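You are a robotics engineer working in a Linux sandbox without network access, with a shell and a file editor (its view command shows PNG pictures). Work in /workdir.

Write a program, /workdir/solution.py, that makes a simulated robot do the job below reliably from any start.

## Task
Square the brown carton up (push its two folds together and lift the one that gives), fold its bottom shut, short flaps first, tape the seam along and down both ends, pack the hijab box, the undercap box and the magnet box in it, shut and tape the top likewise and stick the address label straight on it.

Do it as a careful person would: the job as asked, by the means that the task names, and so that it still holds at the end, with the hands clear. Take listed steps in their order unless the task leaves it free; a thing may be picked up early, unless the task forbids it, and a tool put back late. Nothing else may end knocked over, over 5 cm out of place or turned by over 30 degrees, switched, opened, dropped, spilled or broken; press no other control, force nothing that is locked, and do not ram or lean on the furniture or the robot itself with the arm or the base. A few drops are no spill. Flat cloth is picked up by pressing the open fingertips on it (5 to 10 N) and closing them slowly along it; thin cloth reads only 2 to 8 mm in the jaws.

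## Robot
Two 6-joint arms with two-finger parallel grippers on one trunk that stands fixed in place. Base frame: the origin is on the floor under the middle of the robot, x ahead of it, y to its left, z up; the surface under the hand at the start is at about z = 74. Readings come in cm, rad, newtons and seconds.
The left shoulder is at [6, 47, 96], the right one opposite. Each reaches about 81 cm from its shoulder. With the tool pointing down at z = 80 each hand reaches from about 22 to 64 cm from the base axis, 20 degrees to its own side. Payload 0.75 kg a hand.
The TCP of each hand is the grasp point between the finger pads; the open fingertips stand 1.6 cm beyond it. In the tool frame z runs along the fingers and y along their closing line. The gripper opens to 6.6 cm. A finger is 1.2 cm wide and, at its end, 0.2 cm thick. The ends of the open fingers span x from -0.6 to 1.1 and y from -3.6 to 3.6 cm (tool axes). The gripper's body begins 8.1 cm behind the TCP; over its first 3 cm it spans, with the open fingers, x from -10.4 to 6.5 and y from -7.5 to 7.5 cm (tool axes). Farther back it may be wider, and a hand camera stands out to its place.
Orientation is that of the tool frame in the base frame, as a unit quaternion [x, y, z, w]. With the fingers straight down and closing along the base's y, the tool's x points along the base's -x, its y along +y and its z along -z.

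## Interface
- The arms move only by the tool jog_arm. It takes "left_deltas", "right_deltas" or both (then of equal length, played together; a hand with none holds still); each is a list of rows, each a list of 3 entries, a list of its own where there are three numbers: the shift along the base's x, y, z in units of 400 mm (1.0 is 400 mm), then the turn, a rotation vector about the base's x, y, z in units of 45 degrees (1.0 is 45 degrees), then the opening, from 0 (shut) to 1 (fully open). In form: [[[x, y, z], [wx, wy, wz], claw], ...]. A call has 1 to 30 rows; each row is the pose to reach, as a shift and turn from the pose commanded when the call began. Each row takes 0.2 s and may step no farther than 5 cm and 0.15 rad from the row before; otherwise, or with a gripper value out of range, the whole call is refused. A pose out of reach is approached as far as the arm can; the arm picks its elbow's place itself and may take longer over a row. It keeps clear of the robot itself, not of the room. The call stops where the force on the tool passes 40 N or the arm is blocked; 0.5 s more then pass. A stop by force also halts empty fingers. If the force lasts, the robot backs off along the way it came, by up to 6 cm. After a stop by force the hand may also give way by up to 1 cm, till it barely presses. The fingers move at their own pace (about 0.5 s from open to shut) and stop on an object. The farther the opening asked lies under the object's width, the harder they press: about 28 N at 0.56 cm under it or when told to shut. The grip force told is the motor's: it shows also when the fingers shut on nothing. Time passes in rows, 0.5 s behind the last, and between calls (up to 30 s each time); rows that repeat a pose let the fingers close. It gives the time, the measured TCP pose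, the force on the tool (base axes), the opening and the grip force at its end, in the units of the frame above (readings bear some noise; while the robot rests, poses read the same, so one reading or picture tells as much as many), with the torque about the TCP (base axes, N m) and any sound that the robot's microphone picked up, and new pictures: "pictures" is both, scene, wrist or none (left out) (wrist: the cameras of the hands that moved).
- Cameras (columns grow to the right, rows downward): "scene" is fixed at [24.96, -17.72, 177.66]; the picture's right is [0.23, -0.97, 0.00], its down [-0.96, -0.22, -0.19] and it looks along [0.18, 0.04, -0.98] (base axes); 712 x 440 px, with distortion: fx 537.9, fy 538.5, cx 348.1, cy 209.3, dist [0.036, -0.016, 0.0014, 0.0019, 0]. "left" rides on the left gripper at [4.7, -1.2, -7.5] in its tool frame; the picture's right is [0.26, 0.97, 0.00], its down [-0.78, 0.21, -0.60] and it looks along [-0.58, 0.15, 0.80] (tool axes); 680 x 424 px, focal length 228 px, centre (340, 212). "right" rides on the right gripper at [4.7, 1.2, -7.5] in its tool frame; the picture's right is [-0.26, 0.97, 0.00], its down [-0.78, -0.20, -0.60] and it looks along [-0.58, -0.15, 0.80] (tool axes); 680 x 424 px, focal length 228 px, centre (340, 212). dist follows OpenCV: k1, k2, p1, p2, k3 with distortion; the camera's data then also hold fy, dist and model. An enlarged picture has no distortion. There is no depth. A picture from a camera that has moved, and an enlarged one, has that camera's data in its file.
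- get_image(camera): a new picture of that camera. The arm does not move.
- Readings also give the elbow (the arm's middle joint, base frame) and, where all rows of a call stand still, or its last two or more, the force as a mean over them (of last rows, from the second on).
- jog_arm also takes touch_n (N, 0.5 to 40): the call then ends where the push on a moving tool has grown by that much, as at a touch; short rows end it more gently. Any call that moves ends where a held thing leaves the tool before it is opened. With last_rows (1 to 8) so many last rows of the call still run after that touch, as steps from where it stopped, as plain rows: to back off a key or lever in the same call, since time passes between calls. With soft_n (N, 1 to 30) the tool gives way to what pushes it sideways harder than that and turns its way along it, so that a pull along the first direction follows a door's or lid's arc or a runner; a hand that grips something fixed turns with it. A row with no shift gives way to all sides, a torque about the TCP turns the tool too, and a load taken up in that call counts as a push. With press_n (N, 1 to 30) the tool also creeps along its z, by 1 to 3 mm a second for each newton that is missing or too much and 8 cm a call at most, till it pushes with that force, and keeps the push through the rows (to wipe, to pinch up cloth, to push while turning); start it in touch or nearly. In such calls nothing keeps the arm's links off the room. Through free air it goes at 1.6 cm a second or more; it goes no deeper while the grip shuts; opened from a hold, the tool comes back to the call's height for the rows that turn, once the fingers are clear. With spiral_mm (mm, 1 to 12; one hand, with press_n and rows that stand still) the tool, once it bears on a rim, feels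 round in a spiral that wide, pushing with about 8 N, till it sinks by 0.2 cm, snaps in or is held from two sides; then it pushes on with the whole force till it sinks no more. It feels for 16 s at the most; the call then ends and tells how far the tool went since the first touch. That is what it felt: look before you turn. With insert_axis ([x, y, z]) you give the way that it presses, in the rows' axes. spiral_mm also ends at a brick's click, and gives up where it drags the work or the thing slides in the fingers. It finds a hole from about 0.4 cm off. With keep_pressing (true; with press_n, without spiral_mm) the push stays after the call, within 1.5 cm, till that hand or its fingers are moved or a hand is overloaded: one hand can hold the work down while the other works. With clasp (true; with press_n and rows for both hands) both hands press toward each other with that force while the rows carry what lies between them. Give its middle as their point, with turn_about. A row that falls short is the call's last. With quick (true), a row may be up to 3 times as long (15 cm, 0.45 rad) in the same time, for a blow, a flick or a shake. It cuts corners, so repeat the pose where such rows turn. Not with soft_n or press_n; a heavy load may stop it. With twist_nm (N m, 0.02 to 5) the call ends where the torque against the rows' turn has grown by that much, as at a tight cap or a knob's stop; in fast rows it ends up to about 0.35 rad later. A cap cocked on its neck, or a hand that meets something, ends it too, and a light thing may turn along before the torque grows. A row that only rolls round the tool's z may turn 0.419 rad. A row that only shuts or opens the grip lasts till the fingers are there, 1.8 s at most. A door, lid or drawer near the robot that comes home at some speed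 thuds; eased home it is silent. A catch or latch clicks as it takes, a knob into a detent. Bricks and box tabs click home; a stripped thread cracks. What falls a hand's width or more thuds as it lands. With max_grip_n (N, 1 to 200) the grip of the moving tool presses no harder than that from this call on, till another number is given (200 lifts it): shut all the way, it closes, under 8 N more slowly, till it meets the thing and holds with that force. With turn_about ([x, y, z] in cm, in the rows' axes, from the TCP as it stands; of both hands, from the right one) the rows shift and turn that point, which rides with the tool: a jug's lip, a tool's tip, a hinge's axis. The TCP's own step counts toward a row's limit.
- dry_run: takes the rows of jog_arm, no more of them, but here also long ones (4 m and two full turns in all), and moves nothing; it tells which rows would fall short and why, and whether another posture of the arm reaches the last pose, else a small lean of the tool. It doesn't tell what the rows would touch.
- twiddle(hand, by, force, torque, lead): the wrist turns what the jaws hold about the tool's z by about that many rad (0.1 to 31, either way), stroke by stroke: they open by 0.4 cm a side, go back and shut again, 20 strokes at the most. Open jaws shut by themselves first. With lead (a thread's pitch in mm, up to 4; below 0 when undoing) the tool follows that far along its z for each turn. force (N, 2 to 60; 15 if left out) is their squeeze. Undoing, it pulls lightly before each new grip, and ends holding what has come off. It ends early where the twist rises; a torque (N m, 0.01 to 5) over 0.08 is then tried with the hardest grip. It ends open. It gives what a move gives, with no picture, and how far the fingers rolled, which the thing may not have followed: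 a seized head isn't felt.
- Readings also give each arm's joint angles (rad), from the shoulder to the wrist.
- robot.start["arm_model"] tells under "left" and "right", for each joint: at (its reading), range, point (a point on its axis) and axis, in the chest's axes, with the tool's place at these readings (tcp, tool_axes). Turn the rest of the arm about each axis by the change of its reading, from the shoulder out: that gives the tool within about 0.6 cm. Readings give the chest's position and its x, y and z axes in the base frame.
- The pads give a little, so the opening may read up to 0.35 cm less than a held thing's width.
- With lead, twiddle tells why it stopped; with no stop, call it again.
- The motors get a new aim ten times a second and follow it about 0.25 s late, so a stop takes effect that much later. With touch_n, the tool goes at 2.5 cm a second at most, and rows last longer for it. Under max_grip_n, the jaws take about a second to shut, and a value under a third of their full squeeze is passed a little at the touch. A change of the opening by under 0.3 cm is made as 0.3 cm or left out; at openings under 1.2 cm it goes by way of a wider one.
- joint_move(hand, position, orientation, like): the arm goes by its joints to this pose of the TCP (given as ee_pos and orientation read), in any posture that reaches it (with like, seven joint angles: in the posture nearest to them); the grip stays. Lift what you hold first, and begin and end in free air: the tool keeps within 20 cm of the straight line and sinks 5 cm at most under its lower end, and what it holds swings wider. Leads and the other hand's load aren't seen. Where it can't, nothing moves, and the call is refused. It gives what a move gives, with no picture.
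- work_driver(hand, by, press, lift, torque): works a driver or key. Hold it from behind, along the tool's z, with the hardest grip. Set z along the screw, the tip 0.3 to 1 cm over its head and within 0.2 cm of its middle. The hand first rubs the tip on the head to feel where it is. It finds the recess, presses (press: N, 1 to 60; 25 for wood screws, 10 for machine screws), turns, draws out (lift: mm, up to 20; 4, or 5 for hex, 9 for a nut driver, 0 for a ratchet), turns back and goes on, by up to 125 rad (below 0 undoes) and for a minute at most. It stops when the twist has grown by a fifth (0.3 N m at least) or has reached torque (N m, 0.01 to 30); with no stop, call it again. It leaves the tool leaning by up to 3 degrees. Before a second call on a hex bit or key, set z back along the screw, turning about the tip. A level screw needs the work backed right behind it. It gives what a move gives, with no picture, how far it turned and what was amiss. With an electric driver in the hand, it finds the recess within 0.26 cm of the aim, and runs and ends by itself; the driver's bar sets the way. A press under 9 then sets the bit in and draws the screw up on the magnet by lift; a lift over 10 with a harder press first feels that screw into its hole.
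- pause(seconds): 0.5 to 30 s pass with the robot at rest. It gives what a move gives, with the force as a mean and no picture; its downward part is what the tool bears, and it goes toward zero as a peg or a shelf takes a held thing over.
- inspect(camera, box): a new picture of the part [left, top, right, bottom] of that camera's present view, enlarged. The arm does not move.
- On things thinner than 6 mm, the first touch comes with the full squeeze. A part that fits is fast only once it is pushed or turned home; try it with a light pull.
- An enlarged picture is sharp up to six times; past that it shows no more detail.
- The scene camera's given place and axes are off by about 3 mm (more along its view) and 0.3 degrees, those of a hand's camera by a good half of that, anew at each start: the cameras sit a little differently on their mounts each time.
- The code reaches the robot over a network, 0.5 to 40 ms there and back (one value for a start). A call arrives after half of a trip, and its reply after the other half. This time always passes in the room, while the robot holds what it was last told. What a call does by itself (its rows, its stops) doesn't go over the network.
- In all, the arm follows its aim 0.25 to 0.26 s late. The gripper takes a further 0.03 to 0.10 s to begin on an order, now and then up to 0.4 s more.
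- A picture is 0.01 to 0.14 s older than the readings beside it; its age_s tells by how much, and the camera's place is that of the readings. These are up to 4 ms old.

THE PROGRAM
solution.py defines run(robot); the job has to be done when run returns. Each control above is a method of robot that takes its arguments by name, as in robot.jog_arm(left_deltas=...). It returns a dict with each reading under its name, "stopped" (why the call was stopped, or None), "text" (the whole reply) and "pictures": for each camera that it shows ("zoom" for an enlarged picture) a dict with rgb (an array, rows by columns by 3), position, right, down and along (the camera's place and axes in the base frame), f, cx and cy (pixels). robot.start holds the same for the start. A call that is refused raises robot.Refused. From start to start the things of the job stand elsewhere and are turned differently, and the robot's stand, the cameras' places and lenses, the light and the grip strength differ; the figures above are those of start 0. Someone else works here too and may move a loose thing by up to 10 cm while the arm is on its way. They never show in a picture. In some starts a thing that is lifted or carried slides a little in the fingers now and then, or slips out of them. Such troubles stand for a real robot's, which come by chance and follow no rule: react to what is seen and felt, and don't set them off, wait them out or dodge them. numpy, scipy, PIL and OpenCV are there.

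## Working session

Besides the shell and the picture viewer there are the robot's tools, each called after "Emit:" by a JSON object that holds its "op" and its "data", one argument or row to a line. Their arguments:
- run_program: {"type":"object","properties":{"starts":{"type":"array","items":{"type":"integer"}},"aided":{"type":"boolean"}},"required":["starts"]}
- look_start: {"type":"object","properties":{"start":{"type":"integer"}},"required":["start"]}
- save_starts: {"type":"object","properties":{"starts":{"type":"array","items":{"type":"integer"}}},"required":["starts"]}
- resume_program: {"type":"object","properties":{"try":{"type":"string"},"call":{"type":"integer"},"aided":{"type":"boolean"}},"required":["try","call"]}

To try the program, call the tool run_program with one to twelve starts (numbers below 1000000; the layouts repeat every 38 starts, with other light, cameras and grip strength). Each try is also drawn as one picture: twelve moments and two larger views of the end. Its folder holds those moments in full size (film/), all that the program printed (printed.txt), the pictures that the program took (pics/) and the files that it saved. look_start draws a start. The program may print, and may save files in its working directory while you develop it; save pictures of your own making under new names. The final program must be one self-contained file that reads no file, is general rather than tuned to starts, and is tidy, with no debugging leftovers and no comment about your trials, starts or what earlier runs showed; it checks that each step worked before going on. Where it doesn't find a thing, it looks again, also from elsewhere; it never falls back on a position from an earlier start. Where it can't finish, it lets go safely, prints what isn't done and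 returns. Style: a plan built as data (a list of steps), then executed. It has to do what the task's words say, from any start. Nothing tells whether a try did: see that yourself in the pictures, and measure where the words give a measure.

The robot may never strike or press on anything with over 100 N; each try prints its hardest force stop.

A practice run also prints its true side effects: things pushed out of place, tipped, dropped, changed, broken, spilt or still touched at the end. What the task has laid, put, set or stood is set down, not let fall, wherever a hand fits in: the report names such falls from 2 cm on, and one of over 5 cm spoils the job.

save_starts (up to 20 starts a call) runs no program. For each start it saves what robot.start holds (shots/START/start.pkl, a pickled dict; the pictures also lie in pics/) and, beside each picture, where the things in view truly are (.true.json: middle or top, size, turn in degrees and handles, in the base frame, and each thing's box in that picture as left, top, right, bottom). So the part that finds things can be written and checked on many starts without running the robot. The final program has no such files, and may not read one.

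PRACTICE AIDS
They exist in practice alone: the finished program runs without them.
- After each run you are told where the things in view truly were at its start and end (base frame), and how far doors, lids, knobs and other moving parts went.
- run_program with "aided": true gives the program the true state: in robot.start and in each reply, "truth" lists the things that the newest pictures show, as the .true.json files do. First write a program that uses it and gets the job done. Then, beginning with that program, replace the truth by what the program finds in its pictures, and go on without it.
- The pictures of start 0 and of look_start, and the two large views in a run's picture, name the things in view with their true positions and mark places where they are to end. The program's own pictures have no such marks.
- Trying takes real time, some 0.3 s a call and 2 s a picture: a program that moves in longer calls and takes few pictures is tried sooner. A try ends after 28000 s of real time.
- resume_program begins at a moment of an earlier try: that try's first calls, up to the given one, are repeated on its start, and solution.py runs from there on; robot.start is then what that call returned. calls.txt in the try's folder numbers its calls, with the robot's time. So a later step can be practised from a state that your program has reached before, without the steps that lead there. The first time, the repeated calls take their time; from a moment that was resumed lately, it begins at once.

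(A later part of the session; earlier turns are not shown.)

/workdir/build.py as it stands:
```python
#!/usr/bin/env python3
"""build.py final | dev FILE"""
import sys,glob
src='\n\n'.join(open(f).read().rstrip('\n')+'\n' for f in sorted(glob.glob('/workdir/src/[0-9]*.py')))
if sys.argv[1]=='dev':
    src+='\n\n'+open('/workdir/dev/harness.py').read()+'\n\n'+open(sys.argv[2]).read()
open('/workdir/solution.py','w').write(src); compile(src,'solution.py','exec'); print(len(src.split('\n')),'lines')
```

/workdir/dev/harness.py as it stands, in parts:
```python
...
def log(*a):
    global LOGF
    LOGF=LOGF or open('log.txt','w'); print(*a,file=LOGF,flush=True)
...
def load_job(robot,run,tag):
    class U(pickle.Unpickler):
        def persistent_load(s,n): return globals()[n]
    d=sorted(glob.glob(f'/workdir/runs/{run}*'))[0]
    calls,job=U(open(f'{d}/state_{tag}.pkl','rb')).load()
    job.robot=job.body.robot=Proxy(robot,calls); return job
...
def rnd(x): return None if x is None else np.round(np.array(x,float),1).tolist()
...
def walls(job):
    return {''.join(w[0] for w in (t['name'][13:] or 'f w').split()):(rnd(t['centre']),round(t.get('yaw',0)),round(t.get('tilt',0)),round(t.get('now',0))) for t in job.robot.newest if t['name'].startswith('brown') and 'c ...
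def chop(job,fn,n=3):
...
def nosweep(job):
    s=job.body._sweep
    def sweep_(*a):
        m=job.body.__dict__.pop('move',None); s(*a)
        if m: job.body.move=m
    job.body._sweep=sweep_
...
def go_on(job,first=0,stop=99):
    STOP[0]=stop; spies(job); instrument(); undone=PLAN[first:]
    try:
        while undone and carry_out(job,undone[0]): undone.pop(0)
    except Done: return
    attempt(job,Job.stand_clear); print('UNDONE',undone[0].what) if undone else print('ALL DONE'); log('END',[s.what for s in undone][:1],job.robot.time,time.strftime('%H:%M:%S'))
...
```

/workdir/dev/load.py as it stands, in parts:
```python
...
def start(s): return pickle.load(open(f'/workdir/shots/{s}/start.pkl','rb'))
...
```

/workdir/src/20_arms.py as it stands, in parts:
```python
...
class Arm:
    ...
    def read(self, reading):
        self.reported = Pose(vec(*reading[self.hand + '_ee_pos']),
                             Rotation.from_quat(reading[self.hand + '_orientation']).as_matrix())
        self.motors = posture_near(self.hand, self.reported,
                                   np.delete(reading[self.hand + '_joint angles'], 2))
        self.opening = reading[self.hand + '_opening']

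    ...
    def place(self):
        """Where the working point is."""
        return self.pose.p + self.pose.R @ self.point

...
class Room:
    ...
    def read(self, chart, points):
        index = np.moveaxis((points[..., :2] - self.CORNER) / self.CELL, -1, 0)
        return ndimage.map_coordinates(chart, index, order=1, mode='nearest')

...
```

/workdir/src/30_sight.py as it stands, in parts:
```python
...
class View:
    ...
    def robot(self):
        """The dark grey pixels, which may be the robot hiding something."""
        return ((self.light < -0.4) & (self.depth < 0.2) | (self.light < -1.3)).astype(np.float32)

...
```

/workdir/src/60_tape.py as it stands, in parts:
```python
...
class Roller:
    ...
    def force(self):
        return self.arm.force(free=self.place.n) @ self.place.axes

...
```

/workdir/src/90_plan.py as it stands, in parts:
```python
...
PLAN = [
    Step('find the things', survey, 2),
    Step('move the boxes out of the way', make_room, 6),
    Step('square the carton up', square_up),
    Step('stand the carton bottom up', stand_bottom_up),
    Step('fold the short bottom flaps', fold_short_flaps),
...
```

```bash
cd /workdir; cat > dev/r15.py <<'E'
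def run(robot):
    run_,idx,*more=open('/workdir/dev/which.txt').read().split(); idx=int(idx)
    job=load_job(robot,run_,f's{idx}')
    def peek():
        job.robot.get_image(camera='scene'); w=walls(job)
        log('  peek',job.robot.calls,w.get('fw'),w.get('bw'),'L',rnd(job.left.place()),rnd(job.left.force()),'R',rnd(job.right.place()),rnd(job.right.force()))
    mc=move_carton
    def move_carton2(job,stages,force):
        chop(job,peek,4); nosweep(job); mc(job,stages,force)
    globals()['move_carton']=move_carton2
    PLAN[idx]=PLAN[idx]._replace(tries=1)
    go_on(job,idx,idx+1)
E
python build.py dev dev/r15.py; echo 192_start125 3 > dev/which.txt; grep -A6 '>> 3 ' runs/192_start145/log.txt | cut -c1-220; for s in 114 116 118 120 123 124 129 132; do grep -A4 '>> 3 ' runs/192_start$s/log.txt | grep -v confirm| cut -c1-170; done
```

```text
3215 lines
>> 3 stand the carton bottom up call 206 t=365 18:09:33
   fit_lying_carton ([42.0, -17.7, -91.5], 99) TRUE None {'rbf': 0, 'rw': 93, 'bbf': 0, 'bw': 87, 'rtf': 0, 'btf': 0} None 23.1s
   confirm [-1.3, 0.4, 0.0] 1 0.65 0.65
   squeeze 5 missing -0.6 F [0.7, 5.3, -0.4] [0.1, -6.0, -0.2] lag [0.3, 0.1] give 0.23 0.19
   fit_standing_carton None TRUE [40.9, -6.3, -49.0] {'ftf': 0, 'rtf': 0, 'lbf': 1} (89.5, 180) 96.2s
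   fit_standing_carton None TRUE [40.9, -6.3, -49.0] {'ftf': 0, 'rtf': 0, 'lbf': 1} (89.5, 180) 75.4s
   fit_standing_carton None TRUE [40.9, -6.3, -49.0] {'ftf': 0, 'rtf': 0, 'lbf': 1, 'lw': 86} (89.5, 180) 79.5s
>> 3 stand the carton bottom up call 182 t=347 18:12:16
   fit_lying_carton ([41.3, -17.5, -88.4], 90) TRUE [41.6, -18.0, -88.0] {'bbf': 0, 'rbf': 0, 'bw': 87, 'rw': 93, 'btf': 0, 'rtf': 0} (74.2, 0) 14.8s
   squeeze 5 missing -0.8 F [0.2, 5.7, 0.0] [0.8, -5.7, -1.1] lag [0.3, 0.3] give 0.19 0.2
   fit_standing_carton ([36.2, -7.4, -52.7], (0, 0, 0, 6, 8)) TRUE [35.8, -7.1, -52.0] {'fbf': 1, 'rbf': 0, 'rw': 82} (86.6, 90) 65.4s
>> 3 stand the carton bottom up call 176 t=318 18:06:20
   fit_lying_carton ([40.5, -14.2, -85.9], 93) TRUE [40.3, -14.1, -86.0] {'rbf': 0, 'rw': 93, 'bbf': 0, 'bw': 87, 'rtf': 0} (74.2, 0) 13.8s
   squeeze 5 missing 0.2 F [-0.1, 4.7, -0.5] [0.8, -4.9, -0.8] lag [-0.0, 0.2] give 0.16 0.21
   fit_standing_carton ([37.2, -5.7, -50.0], (0, 0, 0, 0, 8)) TRUE [36.2, -4.6, -50.0] {'fbf': 1, 'rbf': 0, 'rw': 79, 'lbf': 0} (86.6, 90) 83.5s
>> 3 stand the carton bottom up call 159 t=295 18:06:41
   fit_lying_carton ([41.1, -9.0, -90.2], 93) TRUE [40.9, -9.3, -90.0] {'rbf': 0, 'rw': 93, 'bbf': 0, 'bw': 87, 'rtf': 0} (74.2, 0) 18.6s
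   squeeze 5 missing -0.7 F [0.5, 5.4, -0.7] [0.3, -6.0, -0.2] lag [0.1, 0.2] give 0.2 0.19
   fit_standing_carton ([36.2, -5.9, -51.7], (0, 0, 0, 0, 8)) TRUE [35.4, -5.7, -52.0] {'rbf': 0, 'fbf': 0, 'rw': 83, 'lbf': 0} (86.6, 90) 89.4s
>> 3 stand the carton bottom up call 177 t=316 18:07:00
   fit_lying_carton ([41.1, -16.5, -90.5], 90) TRUE [41.0, -17.0, -90.0] {'rbf': 0, 'rw': 93, 'bbf': 0, 'bw': 87, 'rtf': 0, 'btf': 0} (74.2, 0) 17.8s
   squeeze 5 missing -0.1 F [0.4, 4.7, -0.1] [0.4, -5.6, -0.4] lag [-0.0, 0.3] give 0.21 0.18
   fit_standing_carton ([36.2, -7.6, -51.5], (0, 0, 0, 0, 8)) TRUE [35.4, -6.9, -52.0] {'rbf': 0, 'fbf': 1, 'rw': 82} (86.6, 90) 98.1s
>> 3 stand the carton bottom up call 257 t=449 18:09:58
   fit_lying_carton ([40.7, -15.4, -88.4], 93) TRUE [40.2, -15.2, -89.0] {'rbf': 0, 'rw': 93, 'bbf': 0, 'bw': 87, 'rtf': 0} (74.2, 0) 23.4s
   squeeze 5 missing -0.9 F [0.3, 4.7, -0.4] [0.9, -6.9, -0.6] lag [-0.0, 0.3] give 0.18 0.19
   fit_standing_carton ([37.4, -5.7, -49.9], (0, 0, 0, 0, 8)) TRUE [36.2, -4.5, -50.0] {'fbf': 1, 'rbf': 0, 'rw': 80, 'lbf': 0} (86.6, 90) 83.3s
>> 3 stand the carton bottom up call 179 t=316 18:05:38
   fit_lying_carton ([39.5, -13.3, -84.8], 93) TRUE None {'rbf': 0, 'bbf': 0, 'rw': 93, 'bw': 87, 'rtf': 0, 'btf': 0} None 11.1s
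   squeeze 5 missing 0.1 F [0.4, 3.3, -1.2] [1.0, -5.7, -0.8] lag [0.1, 0.2] give 0.14 0.2
   fit_standing_carton ([37.8, -5.4, -53.4], (0, 0, 0, 0, 8)) TRUE [37.3, -4.9, -53.0] {'rbf': 0, 'fbf': 1, 'rw': 84, 'lbf': 0} (86.6, 90) 78.2s
>> 3 stand the carton bottom up call 191 t=326 18:06:55
   fit_lying_carton ([42.2, -12.1, -90.0], 90) TRUE None {'rbf': 0, 'bbf': 0, 'rw': 93, 'bw': 87, 'rtf': 0, 'btf': 0} None 17.0s
   squeeze 5 missing 1.0 F [1.0, 3.1, -1.3] [0.4, -5.0, -0.3] lag [0.2, -0.0] give 0.22 0.2
   squeeze 6.1 missing -0.3 F [0.7, 4.8, -0.7] [0.7, -5.9, -0.3] lag [0.2, -0.0] give 0.22 0.2
>> 3 stand the carton bottom up call 176 t=327 18:07:33
   fit_lying_carton ([41.8, -11.9, -85.2], 93) TRUE [41.9, -11.9, -85.0] {'rbf': 0, 'rw': 93, 'bbf': 0, 'bw': 87, 'rtf': 0} (74.2, 0) 13.9s
   squeeze 5 missing 1.2 F [0.7, 2.8, -0.9] [1.2, -4.2, -1.5] lag [0.0, 0.2] give 0.16 0.23
   squeeze 6.4 missing -0.2 F [0.4, 4.3, -1.0] [1.3, -5.6, -1.5] lag [0.0, 0.2] give 0.16 0.23
```

Emit:
{"op": "resume_program", "data": {
  "try": "192_start125",
  "call": 155,
  "aided": true
}}

```text
start 125: the program crashed; ended at 344 s after 33 calls; force stops 0; side effects: none; picture: runs/193_start125/film.png
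truly, at the start (base frame, cm): brown carton middle [41.6, -6.8, 74.2], turned -58.0 degrees; hijab box middle [44.3, 21.5, 75.9], turned -99.0 degrees; brown carton inside top [37.8, -9.1, 81.8], turned -58.0 degrees; undercap box middle [32.9, 17.1, 75.7], turned 25.0 degrees; magnet box middle [38.8, 38.4, 75.3], turned -69.0 degrees; address label middle [64.2, 25.5, 81.5], turned -115.0 degrees; brown carton left bottom flap middle [32.5, -8.3, 74.8], turned to 0.0 degrees (shut 90.0, open 0.0); brown carton front bottom flap middle [34.0, -11.5, 74.2], turned to 0.0 degrees (shut 90.0, open 0.0); brown carton left wall middle [39.7, -3.8, 74.8], turned to 2.0 degrees (shut 90.0, open 0.0); brown carton left top flap middle [46.9, 0.7, 74.8], turned to 0.0 degrees (shut 90.0, open 0.0); brown carton front top flap middle [49.1, -2.1, 74.2], turned to 0.0 degrees (shut 90.0, open 0.0); brown carton back bottom flap middle [42.0, -24.2, 75.1], turned to 0.0 degrees (shut 90.0, open 0.0); rung bracket middle [44.1, 45.5, 76.1], turned -86.0 degrees; rung bracket middle [38.3, 45.5, 76.1], turned -90.0 degrees; rung bracket middle [49.9, 45.5, 76.1], turned -94.0 degrees; label feeder middle [66.5, 24.4, 77.7], turned -115.0 degrees
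truly, at the end (base frame, cm): brown carton middle [29.7, -9.8, 86.6], turned -51.0 degrees; hijab box middle [55.4, 36.8, 75.9], turned 16.0 degrees; brown carton inside top [35.7, -4.9, 91.1], turned -51.0 degrees; undercap box middle [31.5, 35.7, 75.7], turned 92.0 degrees; magnet box middle [38.8, 38.4, 75.3], turned -69.0 degrees; address label middle [64.2, 25.5, 81.5], turned -115.0 degrees; rung bracket middle [32.5, 45.5, 76.1], turned -94.0 degrees; brown carton right bottom flap middle [43.3, -14.6, 95.1], turned to 0.0 degrees (shut 90.0, open 0.0); rung bracket middle [38.3, 45.5, 76.1], turned -90.0 degrees; brown carton front bottom flap middle [29.8, -9.7, 95.5], turned to 1.2 degrees (shut 90.0, open 0.0); brown carton left bottom flap middle [29.3, 2.8, 95.1], turned to -0.0 degrees (shut 90.0, open 0.0); red tape gun middle [47.3, -41.4, 76.9], turned 14.0 degrees; rung bracket middle [44.1, 45.5, 76.1], turned -86.0 degrees; brown carton right wall middle [43.4, -14.6, 86.6], turned to 81.1 degrees (shut 90.0, open 0.0); rung middle [46.5, 50.7, 75.9], turned 0.0 degrees; rung bracket middle [49.9, 45.5, 76.1], turned -94.0 degrees
truly, parts that move: brown carton left bottom flap turns from 90 (shut) to 0 (open) degrees: 0 at the start, 0 to 0 on the way, -0 at the end; brown carton front bottom flap turns from 90 (shut) to 0 (open) degrees: 0 at the start, 0 to 1.3 on the way, 1.2 at the end; brown carton left wall turns from 90 (shut) to 0 (open) degrees: 2 at the start, 2 to 135 on the way, 81.1 at the end; brown carton left top flap turns from 90 (shut) to 0 (open) degrees: 0 at the start, 0 to 0 on the way, -0 at the end; brown carton front top flap turns from 90 (shut) to 0 (open) degrees: 0 at the start, 0 to 0.2 on the way, 0.2 at the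 end; brown carton back bottom flap turns from 90 (shut) to 0 (open) degrees: 0 at the start, 0 to 0 on the way, 0 at the end; brown carton back wall turns from 90 (shut) to 0 (open) degrees: 178 at the start, 45 to 178 on the way, 98.9 at the end; brown carton back top flap turns from 90 (shut) to 0 (open) degrees: 0 at the start, 0 to 1.2 on the way, 1.2 at the end
Traceback (most recent call last):
  File "solution.py", line 3214, in run
    go_on(job,idx,idx+1)
    ~~~~~^^^^^^^^^^^^^^^
  File "solution.py", line 3191, in go_on
    while undone and carry_out(job,undone[0]): undone.pop(0)
                     ~~~~~~~~~^^^^^^^^^^^^^^^
  File "solution.py", line 3174, in carry_out
    i=[k for k,s in enumerate(PLAN) if s is step][0]; save_job(job,f's{i}'); log('>>',i,step.what,f'call {job.robot.calls} t={job.robot.time:.0f}',time.strftime('%H:%M:%S'))
                                                      ~~~~~~~~^^^^^^^^^^^^^
  File "solution.py", line 3055, in save_job
    with open(f'state_{tag}.pkl','wb') as f: P(f).dump((r.calls,job))
                                             ~~~~~~~~~^^^^^^^^^^^^^^^
AttributeError: Can't get local object 'nosweep.<locals>.sweep_'
```

```bash
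cd /workdir; cut -c1-260 runs/193_start125/log.txt; grep -n 'stand' runs/192_start125/printed.txt | head; cat runs/192_start125/printed.txt | head
```

```text
== saved s3 call 155 t=302
>> 3 stand the carton bottom up call 155 t=302 18:50:01
   fit_lying_carton ([41.8, -7.6, -85.2], 93) TRUE [41.2, -7.6, -86.0] {'rbf': 0, 'rw': 93, 'bbf': 0, 'rtf': 0} (74.2, 0) 3.4s
   confirm [-0.3, -0.0, 0.0] 1 0.56 0.56
  peek 162 ([41.2, -7.6, 74.2], -86, 0, 0) ([41.1, -7.0, 89.5], 0, 0, 87) L [38.7, 5.9, 84.1] [0.1, -0.1, -0.5] R [41.0, -20.6, 84.1] [0.2, 0.3, -0.5]
  peek 164 ([41.2, -7.6, 74.2], -86, 0, 0) ([41.1, -7.0, 89.5], 0, 0, 87) L [38.7, 5.9, 84.1] [0.5, -0.8, -0.7] R [41.0, -20.6, 84.1] [0.4, 0.8, -0.6]
  peek 166 ([41.2, -7.6, 74.2], -86, 0, 0) ([41.2, -7.1, 89.5], 0, 0, 88) L [38.7, 4.0, 84.2] [0.4, -0.7, -1.0] R [40.6, -18.8, 84.0] [0.1, -0.2, -0.3]
  peek 168 ([41.3, -7.6, 74.2], -86, 0, 0) ([41.3, -7.2, 89.5], 0, 0, 88) L [38.8, 4.0, 84.2] [0.1, 4.0, -0.7] R [40.7, -18.9, 84.0] [0.8, -5.1, -0.6]
   squeeze 5 missing 0.2 F [0.1, 4.0, -0.7] [0.8, -5.1, -0.6] lag [0.0, 0.2] give 0.16 0.23
  peek 170 ([33.8, -5.8, 83.9], -85, 16, 0) ([38.0, -6.3, 98.7], 0, 0, 95) L [34.0, 5.1, 94.1] [0.0, 4.0, -0.6] R [36.2, -17.7, 94.3] [0.7, -6.0, 0.2]
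  peek 172 ([29.6, -6.2, 86.9], -84, 56, 0) ([42.3, -5.9, 95.6], 0, 0, 95) L [36.2, 5.3, 94.2] [-0.5, 4.9, -0.1] R [38.4, -17.5, 94.3] [1.0, -5.5, -0.7]
  peek 174 ([28.8, -6.6, 93.2], -84, 96, 0) ([44.1, -5.6, 91.7], 0, 0, 92) L [38.4, 5.5, 94.2] [-0.8, 5.8, -0.1] R [40.4, -17.3, 94.2] [0.8, -5.4, -0.6]
  peek 176 ([29.0, -8.0, 93.2], -72, 96, 0) ([43.8, -4.1, 91.7], 0, 0, 94) L [35.9, 5.6, 94.1] [-1.8, 5.4, -0.6] R [42.8, -16.3, 94.1] [2.0, -5.4, -0.9]
  peek 178 ([29.4, -9.2, 93.2], -58, 96, 0) ([43.3, -2.8, 91.6], 0, 0, 98) L [33.3, 4.9, 94.2] [-0.5, 0.5, -1.7] R [45.0, -14.7, 93.9] [3.2, -4.8, -1.1]
  peek 180 ([29.7, -9.7, 89.6], -51, 96, 0) ([42.9, -2.0, 88.1], 0, 0, 99) L [32.0, 4.6, 90.8] [-2.8, 3.5, -0.5] R [45.9, -13.5, 90.3] [3.2, -4.3, -0.6]
  peek 182 ([29.7, -9.8, 86.6], -51, 90, 0) ([43.0, -2.0, 86.6], 0, 0, 99) L [30.9, 6.1, 88.6] [1.5, -2.2, -0.9] R [47.1, -15.2, 88.3] [0.1, -0.2, -0.3]
  peek 184 ([29.7, -9.8, 86.6], -51, 90, 0) ([43.0, -2.0, 86.6], 0, 0, 99) L [29.1, 7.9, 104.8] [0.8, -1.9, -1.7] R [48.9, -16.9, 103.5] [-0.1, 0.1, -0.5]
   fit_standing_carton ([36.8, -5.9, -50.5], (0, 0, 0, 0, 8)) TRUE [35.6, -5.0, -51.0] {'rbf': 0, 'fbf': 1, 'lbf': 0, 'rw': 81} (86.6, 90) 14.4s
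Trying to tape the bottom: the tape gun is caught on the carton.
Trying to tape the bottom: the carton is no longer where it was.
Trying to tape the bottom: the carton is no longer where it was.
Trying to tape the bottom: the arm stopped (a pose was out of reach).
UNDONE tape the bottom
```

```bash
cd /workdir; cat > solution.py <<'E'
def run(robot):
    r=robot.get_image(camera='scene')
    for t in r['truth']:
        if t['name'].startswith('brown') and 'centre' in t and ('wall' in t['name'] or t['name']=='brown carton'):
            print(t['name'],t['centre'],t.get('yaw'),t.get('tilt'),t.get('now'))
    print(robot.start['left_ee_pos'],robot.start['right_ee_pos'],robot.start['text'][:300])
E
sed -n 204,225p runs/192_start145/calls.txt
```

```text
204 362.6 s jog_arm
205 364.9 s jog_arm
206 364.9 s inspect
207 368.6 s inspect
208 375.5 s jog_arm
209 376.9 s joint_move
210 381.3 s jog_arm
211 381.3 s get_image
212 384.0 s jog_arm
213 384.8 s jog_arm
214 385.7 s jog_arm
215 386.6 s jog_arm
216 392.4 s jog_arm
217 396.3 s jog_arm
218 398.2 s jog_arm
219 400.0 s jog_arm
220 403.1 s jog_arm
221 404.4 s joint_move
222 408.8 s jog_arm
223 408.8 s inspect
224 438.8 s get_image
225 468.8 s inspect
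```

Emit:
{"op": "resume_program", "data": {
  "try": "192_start125",
  "call": 166,
  "aided": true
}}

```text
start 125: the program ran to its end; ended at 335 s after 1 calls; force stops 0; side effects: swap carton right is still touched; swap carton left is still touched; picture: runs/194_start125/film.png
truly, at the start (base frame, cm): brown carton middle [41.6, -6.8, 74.2], turned -58.0 degrees; hijab box middle [44.3, 21.5, 75.9], turned -99.0 degrees; brown carton inside top [37.8, -9.1, 81.8], turned -58.0 degrees; undercap box middle [32.9, 17.1, 75.7], turned 25.0 degrees; magnet box middle [38.8, 38.4, 75.3], turned -69.0 degrees; address label middle [64.2, 25.5, 81.5], turned -115.0 degrees; brown carton left bottom flap middle [32.5, -8.3, 74.8], turned to 0.0 degrees (shut 90.0, open 0.0); brown carton front bottom flap middle [34.0, -11.5, 74.2], turned to 0.0 degrees (shut 90.0, open 0.0); brown carton left wall middle [39.7, -3.8, 74.8], turned to 2.0 degrees (shut 90.0, open 0.0); brown carton left top flap middle [46.9, 0.7, 74.8], turned to 0.0 degrees (shut 90.0, open 0.0); brown carton front top flap middle [49.1, -2.1, 74.2], turned to 0.0 degrees (shut 90.0, open 0.0); brown carton back bottom flap middle [42.0, -24.2, 75.1], turned to 0.0 degrees (shut 90.0, open 0.0); rung bracket middle [44.1, 45.5, 76.1], turned -86.0 degrees; rung bracket middle [38.3, 45.5, 76.1], turned -90.0 degrees; rung bracket middle [49.9, 45.5, 76.1], turned -94.0 degrees; label feeder middle [66.5, 24.4, 77.7], turned -115.0 degrees
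truly, at the end (base frame, cm): brown carton middle [30.4, -10.6, 95.7], turned -53.0 degrees; hijab box middle [55.4, 36.8, 75.9], turned 16.0 degrees; brown carton inside top [37.4, -5.2, 94.7], turned -53.0 degrees; undercap box middle [31.5, 35.7, 75.7], turned 92.0 degrees; magnet box middle [38.8, 38.4, 75.3], turned -69.0 degrees; address label middle [64.2, 25.5, 81.5], turned -115.0 degrees; brown carton right wall middle [42.2, -15.9, 91.0], turned to 88.4 degrees (shut 90.0, open 0.0); brown carton left wall middle [28.6, 1.9, 91.1], turned to 88.4 degrees (shut 90.0, open 0.0); brown carton left bottom flap middle [32.7, 4.9, 97.9], turned to -0.0 degrees (shut 90.0, open 0.0); brown carton right bottom flap middle [46.2, -12.8, 97.8], turned to 0.0 degrees (shut 90.0, open 0.0); brown carton right top flap middle [38.1, -18.9, 84.2], turned to 0.1 degrees (shut 90.0, open 0.0); brown carton left top flap middle [24.6, -1.1, 84.3], turned to -0.0 degrees (shut 90.0, open 0.0); brown carton back wall middle [40.4, -3.4, 86.5], turned to 91.6 degrees (shut 90.0, open 0.0); brown carton back bottom flap middle [44.6, -0.2, 93.6], turned to 0.0 degrees (shut 90.0, open 0.0); brown carton back top flap middle [36.1, -6.6, 79.4], turned to 0.0 degrees (shut 90.0, open 0.0); brown carton front bottom flap middle [34.7, -7.4, 102.7], turned to 1.2 degrees (shut 90.0, open 0.0)
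truly, parts that move: brown carton left bottom flap turns from 90 (shut) to 0 (open) degrees: 0 at the start, 0 to 0 on the way, -0 at the end; brown carton front bottom flap turns from 90 (shut) to 0 (open) degrees: 0 at the start, 0 to 1.2 on the way, 1.2 at the end; brown carton left wall turns from 90 (shut) to 0 (open) degrees: 2 at the start, 2 to 92.6 on the way, 88.4 at the end; brown carton left top flap turns from 90 (shut) to 0 (open) degrees: 0 at the start, 0 to 0 on the way, -0 at the end; brown carton front top flap turns from 90 (shut) to 0 (open) degrees: 0 at the start, 0 to 0.2 on the way, 0.2 at the end; brown carton back bottom flap turns from 90 (shut) to 0 (open) degrees: 0 at the start, 0 to 0 on the way, 0 at the end; brown carton right bottom flap turns from 90 (shut) to 0 (open) degrees: 0 at the start, 0 to 0 on the way, 0 at the end; brown carton right wall turns from 90 (shut) to 0 (open) degrees: 92.6 at the start, 88.4 to 92.6 on the way, 88.4 at the end
brown carton [30.4, -10.6, 95.7] -53.0 127 None
brown carton right wall [42.2, -15.9, 91.0] None None 88.4
brown carton left wall [28.6, 1.9, 91.1] None None 88.4
brown carton back wall [40.4, -3.4, 86.5] None None 91.6
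[31.24, 5.94, 90.64] [47.27, -15.75, 91.41] time: 334.6
left_ee_pos: [31.24, 5.94, 90.64]
left_orientation: [-0.188, 0.686, -0.678, 0.183]
left_contact_force: [-7.5, 12.2, 6.5]
left_moment: [0.1, 0.06, -0.12]
left_opening: 4.0
left_gripper_force: 0.4
left_joint angles: [1.005, 0.494, 0.0, 2.351, -0.037, -1.26, 1.585]
left_elbow: [16.41, 30.6,
```

Emit:
{"op": "resume_program", "data": {
  "try": "192_start145",
  "call": 216,
  "aided": true
}}

```text
start 145: the program ran to its end; ended at 392 s after 1 calls; force stops 0; side effects: swap carton right is still touched; swap carton left is still touched; picture: runs/195_start145/film.png
truly, at the start (base frame, cm): hijab box middle [54.5, 0.5, 75.9], turned -172.0 degrees; brown carton inside top [49.4, -15.9, 81.8], turned -95.0 degrees; undercap box middle [38.0, 15.4, 75.7], turned 5.0 degrees; magnet box middle [42.2, 3.3, 75.3], turned 175.0 degrees; address label middle [57.4, 16.4, 81.5], turned -119.0 degrees; rung bracket middle [37.5, 30.5, 76.1], turned -94.0 degrees; brown carton back bottom flap middle [43.6, -30.4, 75.1], turned to 0.0 degrees (shut 90.0, open 0.0); brown carton front bottom flap middle [44.9, -15.5, 74.2], turned to 0.0 degrees (shut 90.0, open 0.0); rung bracket middle [43.3, 30.5, 76.1], turned -90.0 degrees; brown carton left bottom flap middle [45.6, -12.0, 74.8], turned to 0.0 degrees (shut 90.0, open 0.0); label feeder middle [59.7, 15.2, 77.7], turned -119.0 degrees; rung bracket middle [49.1, 30.5, 76.1], turned -86.0 degrees; brown carton back wall middle [52.5, -31.2, 75.1], turned to 178.0 degrees (shut 90.0, open 0.0); brown carton left wall middle [54.1, -12.8, 74.8], turned to 2.0 degrees (shut 90.0, open 0.0); rung bracket middle [54.9, 30.5, 76.1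], turned -94.0 degrees; rung middle [51.5, 35.7, 75.9], turned 0.0 degrees
truly, at the end (base frame, cm): hijab box middle [38.1, 22.8, 75.9], turned 180.0 degrees; brown carton inside top [35.6, -7.9, 96.7], turned -93.0 degrees; undercap box middle [42.7, 15.8, 75.7], turned 1.0 degrees; magnet box middle [49.9, 23.7, 75.3], turned -73.0 degrees; address label middle [57.4, 16.4, 81.5], turned -119.0 degrees; brown carton left wall middle [35.8, 3.4, 92.4], turned to 90.7 degrees (shut 90.0, open 0.0); brown carton right wall middle [34.5, -18.9, 92.1], turned to 90.6 degrees (shut 90.0, open 0.0); brown carton right bottom flap middle [35.3, -19.0, 100.6], turned to 0.0 degrees (shut 90.0, open 0.0); brown carton left bottom flap middle [36.6, 3.3, 100.9], turned to -0.0 degrees (shut 90.0, open 0.0); brown carton left top flap middle [35.0, 3.6, 84.0], turned to -0.0 degrees (shut 90.0, open 0.0); brown carton right top flap middle [33.7, -18.7, 83.7], turned to 0.0 degrees (shut 90.0, open 0.0); brown carton back wall middle [42.8, -8.1, 91.5], turned to 89.4 degrees (shut 90.0, open 0.0); brown carton back bottom flap middle [43.6, -8.2, 100.4], turned to 0.0 degrees (shut 90.0, open 0.0); brown carton back top flap middle [42.0, -7.9, 82.7], turned to 0.0 degrees (shut 90.0, open 0.0); brown carton front bottom flap middle [28.4, -7.6, 101.9], turned to 1.2 degrees (shut 90.0, open 0.0); brown carton front top flap middle [26.7, -7.2, 84.2], turned to 0.1 degrees (shut 90.0, open 0.0)
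truly, parts that move: brown carton back bottom flap turns from 90 (shut) to 0 (open) degrees: 0 at the start, 0 to 0 on the way, 0 at the end; brown carton front bottom flap turns from 90 (shut) to 0 (open) degrees: 0 at the start, 0 to 1.2 on the way, 1.2 at the end; brown carton left bottom flap turns from 90 (shut) to 0 (open) degrees: 0 at the start, 0 to 0 on the way, -0 at the end; brown carton back wall turns from 90 (shut) to 0 (open) degrees: 178 at the start, 45 to 178 on the way, 89.4 at the end; brown carton left wall turns from 90 (shut) to 0 (open) degrees: 2 at the start, 2 to 135 on the way, 90.7 at the end; brown carton left top flap turns from 90 (shut) to 0 (open) degrees: 0 at the start, 0 to 0 on the way, -0 at the end; brown carton front top flap turns from 90 (shut) to 0 (open) degrees: 0 at the start, 0 to 0.1 on the way, 0.1 at the end; brown carton back top flap turns from 90 (shut) to 0 (open) degrees: 0 at the start, 0 to 0 on the way, 0 at the end
brown carton left wall [35.8, 3.4, 92.4] None None 90.7
brown carton right wall [34.5, -18.9, 92.1] None None 90.6
brown carton back wall [42.8, -8.1, 91.5] None None 89.4
[40.28, 5.55, 94.5] [40.4, -22.25, 95.31] time: 392.4
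left_ee_pos: [40.28, 5.55, 94.5]
left_orientation: [-0.154, -0.691, 0.692, -0.143]
left_contact_force: [-7.0, 11.7, 3.8]
left_moment: [0.16, -0.05, -0.09]
left_opening: 4.0
left_gripper_force: 0.0
left_joint angles: [0.555, 0.588, 0.0, 1.862, -1.14, -1.236, 1.765]
left_elbow: [24.41, 35.
```

```bash
cd /workdir; cat src/30_sight.py
```

```text
# --------------------------------------------------------------------------------------------
# Pictures
# --------------------------------------------------------------------------------------------

# A tint is (log red/green, log blue/green). Pictures are balanced to give wood and card this one.
WOOD_TINT = vec(0.20, -0.29)

# Hue is the bearing of the tint, depth its length, and light the log brightness over the wood's.
# Pale colours burn out to white in a bright picture.
Colour = namedtuple('Colour', 'hue spread depth light pale', defaults=(False,))
WOOD = Colour(-55, 20, (0.17, 0.75), (-1.0, 0.5))
BARE_TABLE = Colour(-55, 17, (0.17, 0.56), (-0.75, 0.45))
PINK = Colour(0, 27, (0.11, 0.70), (-1.2, 1.0), pale=True)
GREEN = Colour(-118, 35, (0.09, 0.70), (-1.0, 0.8))
BLUE = Colour(122, 35, (0.15, 1.00), (-1.0, 0.8))
RED = Colour(-3, 22, (0.33, 2.50), (-0.9, 0.8))
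DEEP_RED = Colour(-7, 18, (0.55, 2.50), (-2.4, 0.8))
GREY = Colour(0, 360, (-1.0, 0.19), (-3.0, 0.3))
WHITE = Colour(0, 360, (-1.0, 0.16), (0.27, 2.0))

EDGE_BINS = 16


def between(values, low, high, soft):
    """1 well inside the range, 0 well outside it, and a ramp of that width at its ends."""
    return np.clip(np.minimum(values - low, high - values) / soft + 0.5, 0, 1)


class View:
    """A picture together with its camera, whose given place is corrected by a shift and a twist."""

    def __init__(self, picture, shift=ZERO, twist=ZERO, balance=None):
        self.eye = vec(*picture['position']) + shift
        self.axes = np.array([picture[axis] for axis in ('right', 'down', 'along')]) @ matrix(twist).T
        self.focal = vec(picture['f'], picture.get('fy') or picture['f'])
        self.centre = vec(picture['cx'], picture['cy'])
        self.lens = picture.get('dist')
        self.rgb = np.asarray(picture['rgb'])
        self.size = vec(*self.rgb.shape[1::-1])
        self.log = np.log(cv2.GaussianBlur(self.rgb.astype(np.float32), (0, 0), 0.8) + 4)
        tint = self.log[..., [0, 2]] - self.log[..., 1:2]
        light = self.log.mean(axis=2)
        self.balance = balance or self._wood(tint, light)
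        tint = tint + (WOOD_TINT - self.balance[0]).astype(np.float32)
        self.hue = np.degrees(np.arctan2(tint[..., 1], tint[..., 0]))
        self.depth = np.hypot(tint[..., 0], tint[..., 1])
        self.light = light - self.balance[1]

    def _wood(self, tint, light):
        """The tint and brightness of wood and card. What shows on the table tells them from the walls."""
        pixels = self.project(grid((32, 62), (-55, 30), TABLE, 1).reshape(-1, 3))
        table = np.zeros(light.shape, bool)
        table[tuple(pixels[self.inside(pixels)].astype(int).T[::-1])] = True
        wood = (np.abs(tint - WOOD_TINT).max(axis=2) < 0.17) & (light > 4.2)
        if (wood & table).sum() > 300:
            wood &= np.abs(tint - np.median(tint[wood & table], axis=0)).max(axis=2) < 0.15
        if wood.mean() < 0.03:
            return WOOD_TINT, 4.9
        return np.median(tint[wood], axis=0), float(np.median(light[wood]))

    def project(self, points):
        seen = (np.asarray(points) - self.eye) @ self.axes.T
        depth = np.maximum(seen[..., 2], 1e-3)
        x, y = seen[..., 0] / depth, seen[..., 1] / depth
        if self.lens is not None:
            k1, k2, p1, p2, k3 = self.lens
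            r2 = np.minimum(x * x + y * y, 1.5)
            gain = 1 + r2 * (k1 + r2 * (k2 + r2 * k3))
            x, y = (x * gain + 2 * p1 * x * y + p2 * (r2 + 2 * x * x),
                    y * gain + 2 * p2 * x * y + p1 * (r2 + 2 * y * y))
        return np.stack([x, y], axis=-1) * self.focal + self.centre

    def scale(self, point):
        """Pixels to the cm at a point."""
        return self.focal[0] / max((point - self.eye) @ self.axes[2], 3.0)

    def inside(self, pixels):
        return ((pixels >= 0) & (pixels <= self.size - 1)).all(axis=-1)

    def sample(self, image, points, outside=0.0):
        pixels = self.project(points)
        values = ndimage.map_coordinates(image, [pixels[..., 1], pixels[..., 0]], order=1)
        return np.where(self.inside(pixels), values, outside)

    def likeness(self, colour):
        """How well each pixel has that colour, from 0 to 1."""
        like = (between(wrap(self.hue - colour.hue), -colour.spread, colour.spread, 10)
                * between(self.depth, *colour.depth, 0.05)
                * between(self.light, *colour.light, 0.12))
        if colour.pale:
            red, green, blue = np.moveaxis(np.exp(self.log) - 4, 2, 0)
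            burnt = between(red, 247, 300, 6) * between(blue - green, -22, 30, 8)
            like = np.maximum(like, burnt)
        return like.astype(np.float32)

    def robot(self):
        """The dark grey pixels, which may be the robot hiding something."""
        return ((self.light < -0.4) & (self.depth < 0.2) | (self.light < -1.3)).astype(np.float32)

    def share(self, colour, points):
        """The share of these points that show that colour, of those that can be seen.

        Also gives the share that can be seen.
        """
        seen = self.sample(self.robot(), points, outside=1.0) < 0.3
        like = self.sample(self.likeness(colour), points) > 0.5
        return (like & seen).sum() / max(seen.sum(), 1), seen.mean()


def seen_on(points, hold, pose):
    """Where points of a held thing are, given the TCP's pose in its axes and in the base frame."""
    return pose.p + (points - hold.p) @ hold.R @ pose.R.T


def best_hold(hold, merit, slides, lifts, swings):
    """The hold of the most merit, and that merit, for a thing that may have moved between the fingers.

    The search begins on a grid of slides along the thing, lifts, and swings in degrees.
    """
    def changed(numbers):
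        along, up, swing = numbers
        return Pose(hold.p + (along, 0, up), turn(Y, 10 * swing) @ hold.R)

    def cost(numbers):
        return -merit(changed(numbers))

    guesses = sorted(np.array(list(itertools.product(slides, lifts, swings))) / (1, 1, 10), key=cost)
    steps = np.vstack([ZERO, np.eye(3)]) * (slides[1] - slides[0]) / 2
    best = min((optimize.minimize(cost, guess, method='Nelder-Mead',
                                  options={'initial_simplex': guess + steps, 'xatol': 0.03, 'fatol': 1})
                for guess in guesses[:5]), key=lambda result: result.fun)
    return changed(best.x), -best.fun


def same_hold(hold, other, slide, swing):
    return norm(hold.p - other.p) < slide and norm(rotvec(hold.R @ other.R.T)) < math.radians(swing)


def grid(along, across, up, step=0.5):
    """Points that fill a level rectangle."""
    a, b = np.meshgrid(*(np.linspace(low, high, 1 + max(1, round((high - low) / step)))
                         for low, high in (along, across)), indexing='ij')
    return np.stack([a, b, np.full(a.shape, float(up))], axis=-1)


def plate(start, end, reach):
    """The four corners of a face that reaches out from the line between two points."""
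    return np.array([start, end, np.add(end, reach), np.add(start, reach)], float)


def slab(along, across, up):
    return plate((along[0], across[0], up), (along[1], across[0], up), (across[1] - across[0]) * Y)


def sides(face, drop):
    return [plate(a, b, -drop * Z) for a, b in zip(face, np.roll(face, -1, axis=0))]


def cuboid(size, foot=0.0):
    length, width, height = size
    top = slab((-length / 2, length / 2), (-width / 2, width / 2), foot + height)
    return [top] + sides(top, height)


def ring(centre, radius):
    return np.array([centre + radius * heading(angle) for angle in range(0, 360, 15)])


def hidden(points, eye, faces):
    """Which points lie behind one of the four-cornered faces."""
    rays = eye - points
    rays = rays / np.linalg.norm(rays, axis=-1, keepdims=True)
    behind = np.zeros(points.shape[:-1], bool)
    for face in faces:
        if len(face) == 4:
            a, b = face[1] - face[0], face[3] - face[0]
            a, b, across = np.linalg.inv(np.column_stack([a, b, unit(np.cross(a, b))]))
            way = (face[0] - points) @ across / (rays @ across + 1e-9)
            hit = points + way[..., None] * rays - face[0]
            behind |= (way > 0.5) & (np.abs(hit @ a - 0.5) < 0.5) & (np.abs(hit @ b - 0.5) < 0.5)
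    return behind


def outline(faces, eye, count=320):
    """Points along the edges of the faces that the eye sees, and the edges' directions there."""
    edges = [(a, b) for face in faces for a, b in zip(face, np.roll(face, -1, axis=0))]
    edges = list({tuple(np.round(a + b, 1)): (a, b) for a, b in edges if norm(b - a) > 0}.values())
    step = sum(norm(b - a) for a, b in edges) / count
    points, directions = [], []
    for a, b in edges:
        number = max(1, round(norm(b - a) / step))
        points += [a + (b - a) * (i + 0.5) / number for i in range(number)]
        directions += [unit(b - a)] * number
    points, directions = np.array(points), np.array(directions)
    seen = ~hidden(points, eye, faces)
    return points[seen], directions[seen]


class Edges:
    """The edges in a view, sorted by direction, for fitting shapes to them.

    With a colour, only the rim of what has that colour counts.
    """

    def __init__(self, view, colour=None):
        self.view = view
        image, level = (view.likeness(colour)[..., None], 0.05) if colour else (view.log, 0.012)
        gy, gx = (ndimage.gaussian_filter(image, (1, 1, 0), order=order)
                  for order in ((1, 0, 0), (0, 1, 0)))
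        xx, xy, yy = (cv2.GaussianBlur((a * b).mean(axis=2), (0, 0), 1.0)
                      for a, b in ((gx, gx), (gx, gy), (gy, gy)))
        maps = []
        for index in range(EDGE_BINS):
            sin, cos = sin_cos(index * 180 / EDGE_BINS)
            along = np.maximum(cos * cos * xx + 2 * sin * cos * xy + sin * sin * yy, 0)
            strength = np.maximum(np.sqrt(np.maximum(xx + yy - along, 0)) - 2 * np.sqrt(along), 0)
            maps.append(strength / (strength + level))
        self.maps = {0: np.array(maps)}

    def without_robot(self):
        self.maps = {0: self.maps[0] * (1 - cv2.dilate(self.view.robot(), np.ones((7, 7))))}
        return self

    def _widened(self, pixels):
        if pixels not in self.maps:
            kernel = np.ones((2 * pixels + 1,) * 2, np.uint8)
            self.maps[pixels] = np.array([
                cv2.GaussianBlur(cv2.dilate(image, kernel), (0, 0), pixels / 2)
                for image in self.maps[0]])
        return self.maps[pixels]

    def _strengths(self, points, directions, shifts, slack):
        way = self.view.project(points + 0.1 * directions) - self.view.project(points)
        bins = np.round(np.arctan2(way[:, 1], way[:, 0]) / np.pi * EDGE_BINS).astype(int)
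        pixels = np.round(self.view.project(points + shifts[:, None])).astype(int)
        inside = self.view.inside(pixels)
        pixels[~inside] = 0
        return self._widened(slack)[bins % EDGE_BINS, pixels[..., 1], pixels[..., 0]] * inside

    def match(self, points, directions, shifts=ZERO[None], slack=0):
        """The mean edge strength along an outline, for each of its shifts."""
        return self._strengths(points, directions, shifts, slack).mean(axis=1)

    def score(self, faces, place, slack=1):
        points, directions = outline(faces, place.local(self.view.eye))
        return float(self.match(place.world(points), directions @ place.axes.T, slack=slack)[0])

    def novelty(self, earlier, faces, place):
        """The share of a shape's outline that shows here and did not show among the earlier edges."""
        points, directions = outline(faces, place.local(self.view.eye))
        now, then = (edges._strengths(place.world(points), directions @ place.axes.T, ZERO[None],
                                      round(slack * edges.view.scale(place.at())))
                     for edges, slack in ((self, 0.2), (earlier, 0.3)))
        return float(np.maximum(now - then, 0).mean())

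    def evidence(self, faces, place):
        """The length of the edges that a shape explains, less that of those it claims in vain."""
        points, directions = outline(faces, place.local(self.view.eye), 1200)
        points, scale = place.world(points), self.view.scale(place.at())
        found = self._strengths(points, directions @ place.axes.T, ZERO[None], round(0.15 * scale))[0]
        pixels = self.view.project(points)
        neighbours = spatial.cKDTree(pixels).query_ball_point(pixels, 0.5 * scale, return_length=True)
        return float(((found - 0.35) * self.view.inside(pixels) / neighbours).sum())

    def _search(self, faces, guess, reach, swing, step, keep):
        points, directions = outline(faces, guess.local(self.view.eye), 160 if keep > 1 else 400)
        turn_step = math.degrees(step / np.hypot(points[:, 0], points[:, 1]).max())
        offsets, turns = (np.arange(-round(span / each), round(span / each) + 1) * each
                          for span, each in ((reach, step), (swing, turn_step)))
        shifts = np.array([(a, b, 0) for a in offsets for b in offsets])
        slack = int(0.55 * step * self.view.scale(guess.at()))
        places = [guess._replace(yaw=guess.yaw + angle) for angle in turns]
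        scores = np.array([self.match(p.world(points), directions @ p.axes.T, shifts, slack)
                           for p in places]).reshape(len(turns), len(offsets), len(offsets))
        peaks = np.argwhere(scores == ndimage.maximum_filter(scores, 3))
        peaks = sorted(map(tuple, peaks), key=lambda peak: -scores[peak])[:keep]
        return [Place(guess.x + offsets[a], guess.y + offsets[b], places[t].yaw)
                for t, a, b in peaks], turn_step

    def fit(self, faces, guess, reach, swing):
        """The best place for a shape within reach of a guess, and how well it fits there."""
        first = max(0.4, reach / 22)
        places, first_turn = self._search(faces, guess, reach, swing, first, keep=6)
        found = []
        for place in places:
            step, turn_step = first, first_turn
            while step > 0.07:
                (place,), turn_step = self._search(faces, place, 1.2 * step,
                                                   1.2 * turn_step * (swing > 0), step / 2.5, 1)
                step /= 2.5
            found.append((self.score(faces, place), place))
        score, place = max(found)
        return place, score
```

Emit:
{"op": "resume_program", "data": {
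  "try": "192_start145",
  "call": 217,
  "aided": true
}}

```text
start 145: the program ran to its end; ended at 396 s after 1 calls; force stops 0; side effects: swap carton right is still touched; swap carton left is still touched; picture: runs/196_start145/film.png
truly, at the start (base frame, cm): hijab box middle [54.5, 0.5, 75.9], turned -172.0 degrees; brown carton inside top [49.4, -15.9, 81.8], turned -95.0 degrees; undercap box middle [38.0, 15.4, 75.7], turned 5.0 degrees; magnet box middle [42.2, 3.3, 75.3], turned 175.0 degrees; address label middle [57.4, 16.4, 81.5], turned -119.0 degrees; rung bracket middle [37.5, 30.5, 76.1], turned -94.0 degrees; brown carton back bottom flap middle [43.6, -30.4, 75.1], turned to 0.0 degrees (shut 90.0, open 0.0); brown carton front bottom flap middle [44.9, -15.5, 74.2], turned to 0.0 degrees (shut 90.0, open 0.0); rung bracket middle [43.3, 30.5, 76.1], turned -90.0 degrees; brown carton left bottom flap middle [45.6, -12.0, 74.8], turned to 0.0 degrees (shut 90.0, open 0.0); label feeder middle [59.7, 15.2, 77.7], turned -119.0 degrees; rung bracket middle [49.1, 30.5, 76.1], turned -86.0 degrees; brown carton back wall middle [52.5, -31.2, 75.1], turned to 178.0 degrees (shut 90.0, open 0.0); brown carton left wall middle [54.1, -12.8, 74.8], turned to 2.0 degrees (shut 90.0, open 0.0); rung bracket middle [54.9, 30.5, 76.1], turned -94.0 degrees; rung middle [51.5, 35.7, 75.9], turned 0.0 degrees
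truly, at the end (base frame, cm): brown carton middle [30.2, -12.2, 94.0], turned -54.0 degrees; hijab box middle [38.1, 22.8, 75.9], turned 180.0 degrees; brown carton inside top [37.4, -7.0, 94.1], turned -54.0 degrees; undercap box middle [42.7, 15.8, 75.7], turned 1.0 degrees; magnet box middle [49.9, 23.7, 75.3], turned -73.0 degrees; address label middle [57.4, 16.4, 81.5], turned -119.0 degrees; brown carton left wall middle [29.4, 0.3, 90.7], turned to 85.1 degrees (shut 90.0, open 0.0); brown carton right wall middle [42.5, -17.8, 89.8], turned to 85.1 degrees (shut 90.0, open 0.0); brown carton right bottom flap middle [46.0, -15.5, 97.2], turned to 0.0 degrees (shut 90.0, open 0.0); brown carton left bottom flap middle [32.9, 2.6, 98.0], turned to -0.0 degrees (shut 90.0, open 0.0); brown carton left top flap middle [25.8, -1.9, 83.3], turned to -0.0 degrees (shut 90.0, open 0.0); brown carton right top flap middle [38.9, -20.0, 82.4], turned to 0.0 degrees (shut 90.0, open 0.0); brown carton back wall middle [41.6, -5.2, 86.4], turned to 94.9 degrees (shut 90.0, open 0.0); brown carton back bottom flap middle [45.3, -2.9, 94.1], turned to 0.0 degrees (shut 90.0, open 0.0); brown carton back top flap middle [37.8, -7.5, 78.7], turned to 0.0 degrees (shut 90.0, open 0.0); brown carton front bottom flap middle [34.0, -9.9, 101.7], turned to 1.2 degrees (shut 90.0, open 0.0)
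truly, parts that move: brown carton back bottom flap turns from 90 (shut) to 0 (open) degrees: 0 at the start, 0 to 0 on the way, 0 at the end; brown carton front bottom flap turns from 90 (shut) to 0 (open) degrees: 0 at the start, 0 to 1.2 on the way, 1.2 at the end; brown carton left bottom flap turns from 90 (shut) to 0 (open) degrees: 0 at the start, 0 to 0 on the way, -0 at the end; brown carton back wall turns from 90 (shut) to 0 (open) degrees: 178 at the start, 89.4 to 178 on the way, 94.9 at the end; brown carton left wall turns from 90 (shut) to 0 (open) degrees: 2 at the start, 2 to 90.7 on the way, 85.1 at the end; brown carton right wall turns from 90 (shut) to 0 (open) degrees: 90.6 at the start, 85.1 to 90.6 on the way, 85.1 at the end; brown carton right bottom flap turns from 90 (shut) to 0 (open) degrees: 0 at the start, 0 to 0 on the way, 0 at the end; brown carton left top flap turns from 90 (shut) to 0 (open) degrees: -0 at the start, -0 to -0 on the way, -0 at the end
brown carton [30.2, -12.2, 94.0] -54.0 120 None
brown carton left wall [29.4, 0.3, 90.7] None None 85.1
brown carton right wall [42.5, -17.8, 89.8] None None 85.1
brown carton back wall [41.6, -5.2, 86.4] None None 94.9
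[32.59, 4.55, 90.79] [48.6, -18.32, 91.75] time: 396.3
left_ee_pos: [32.59, 4.55, 90.79]
left_orientation: [-0.206, 0.679, -0.677, 0.196]
left_contact_force: [-7.3, 13.0, 6.5]
left_moment: [0.07, 0.06, -0.17]
left_opening: 4.0
left_gripper_force: 0.2
left_joint angles: [1.023, 0.517, 0.0, 2.281, 0.031, -1.22, 1.573]
left_elbow: [16.41, 29.9,
```

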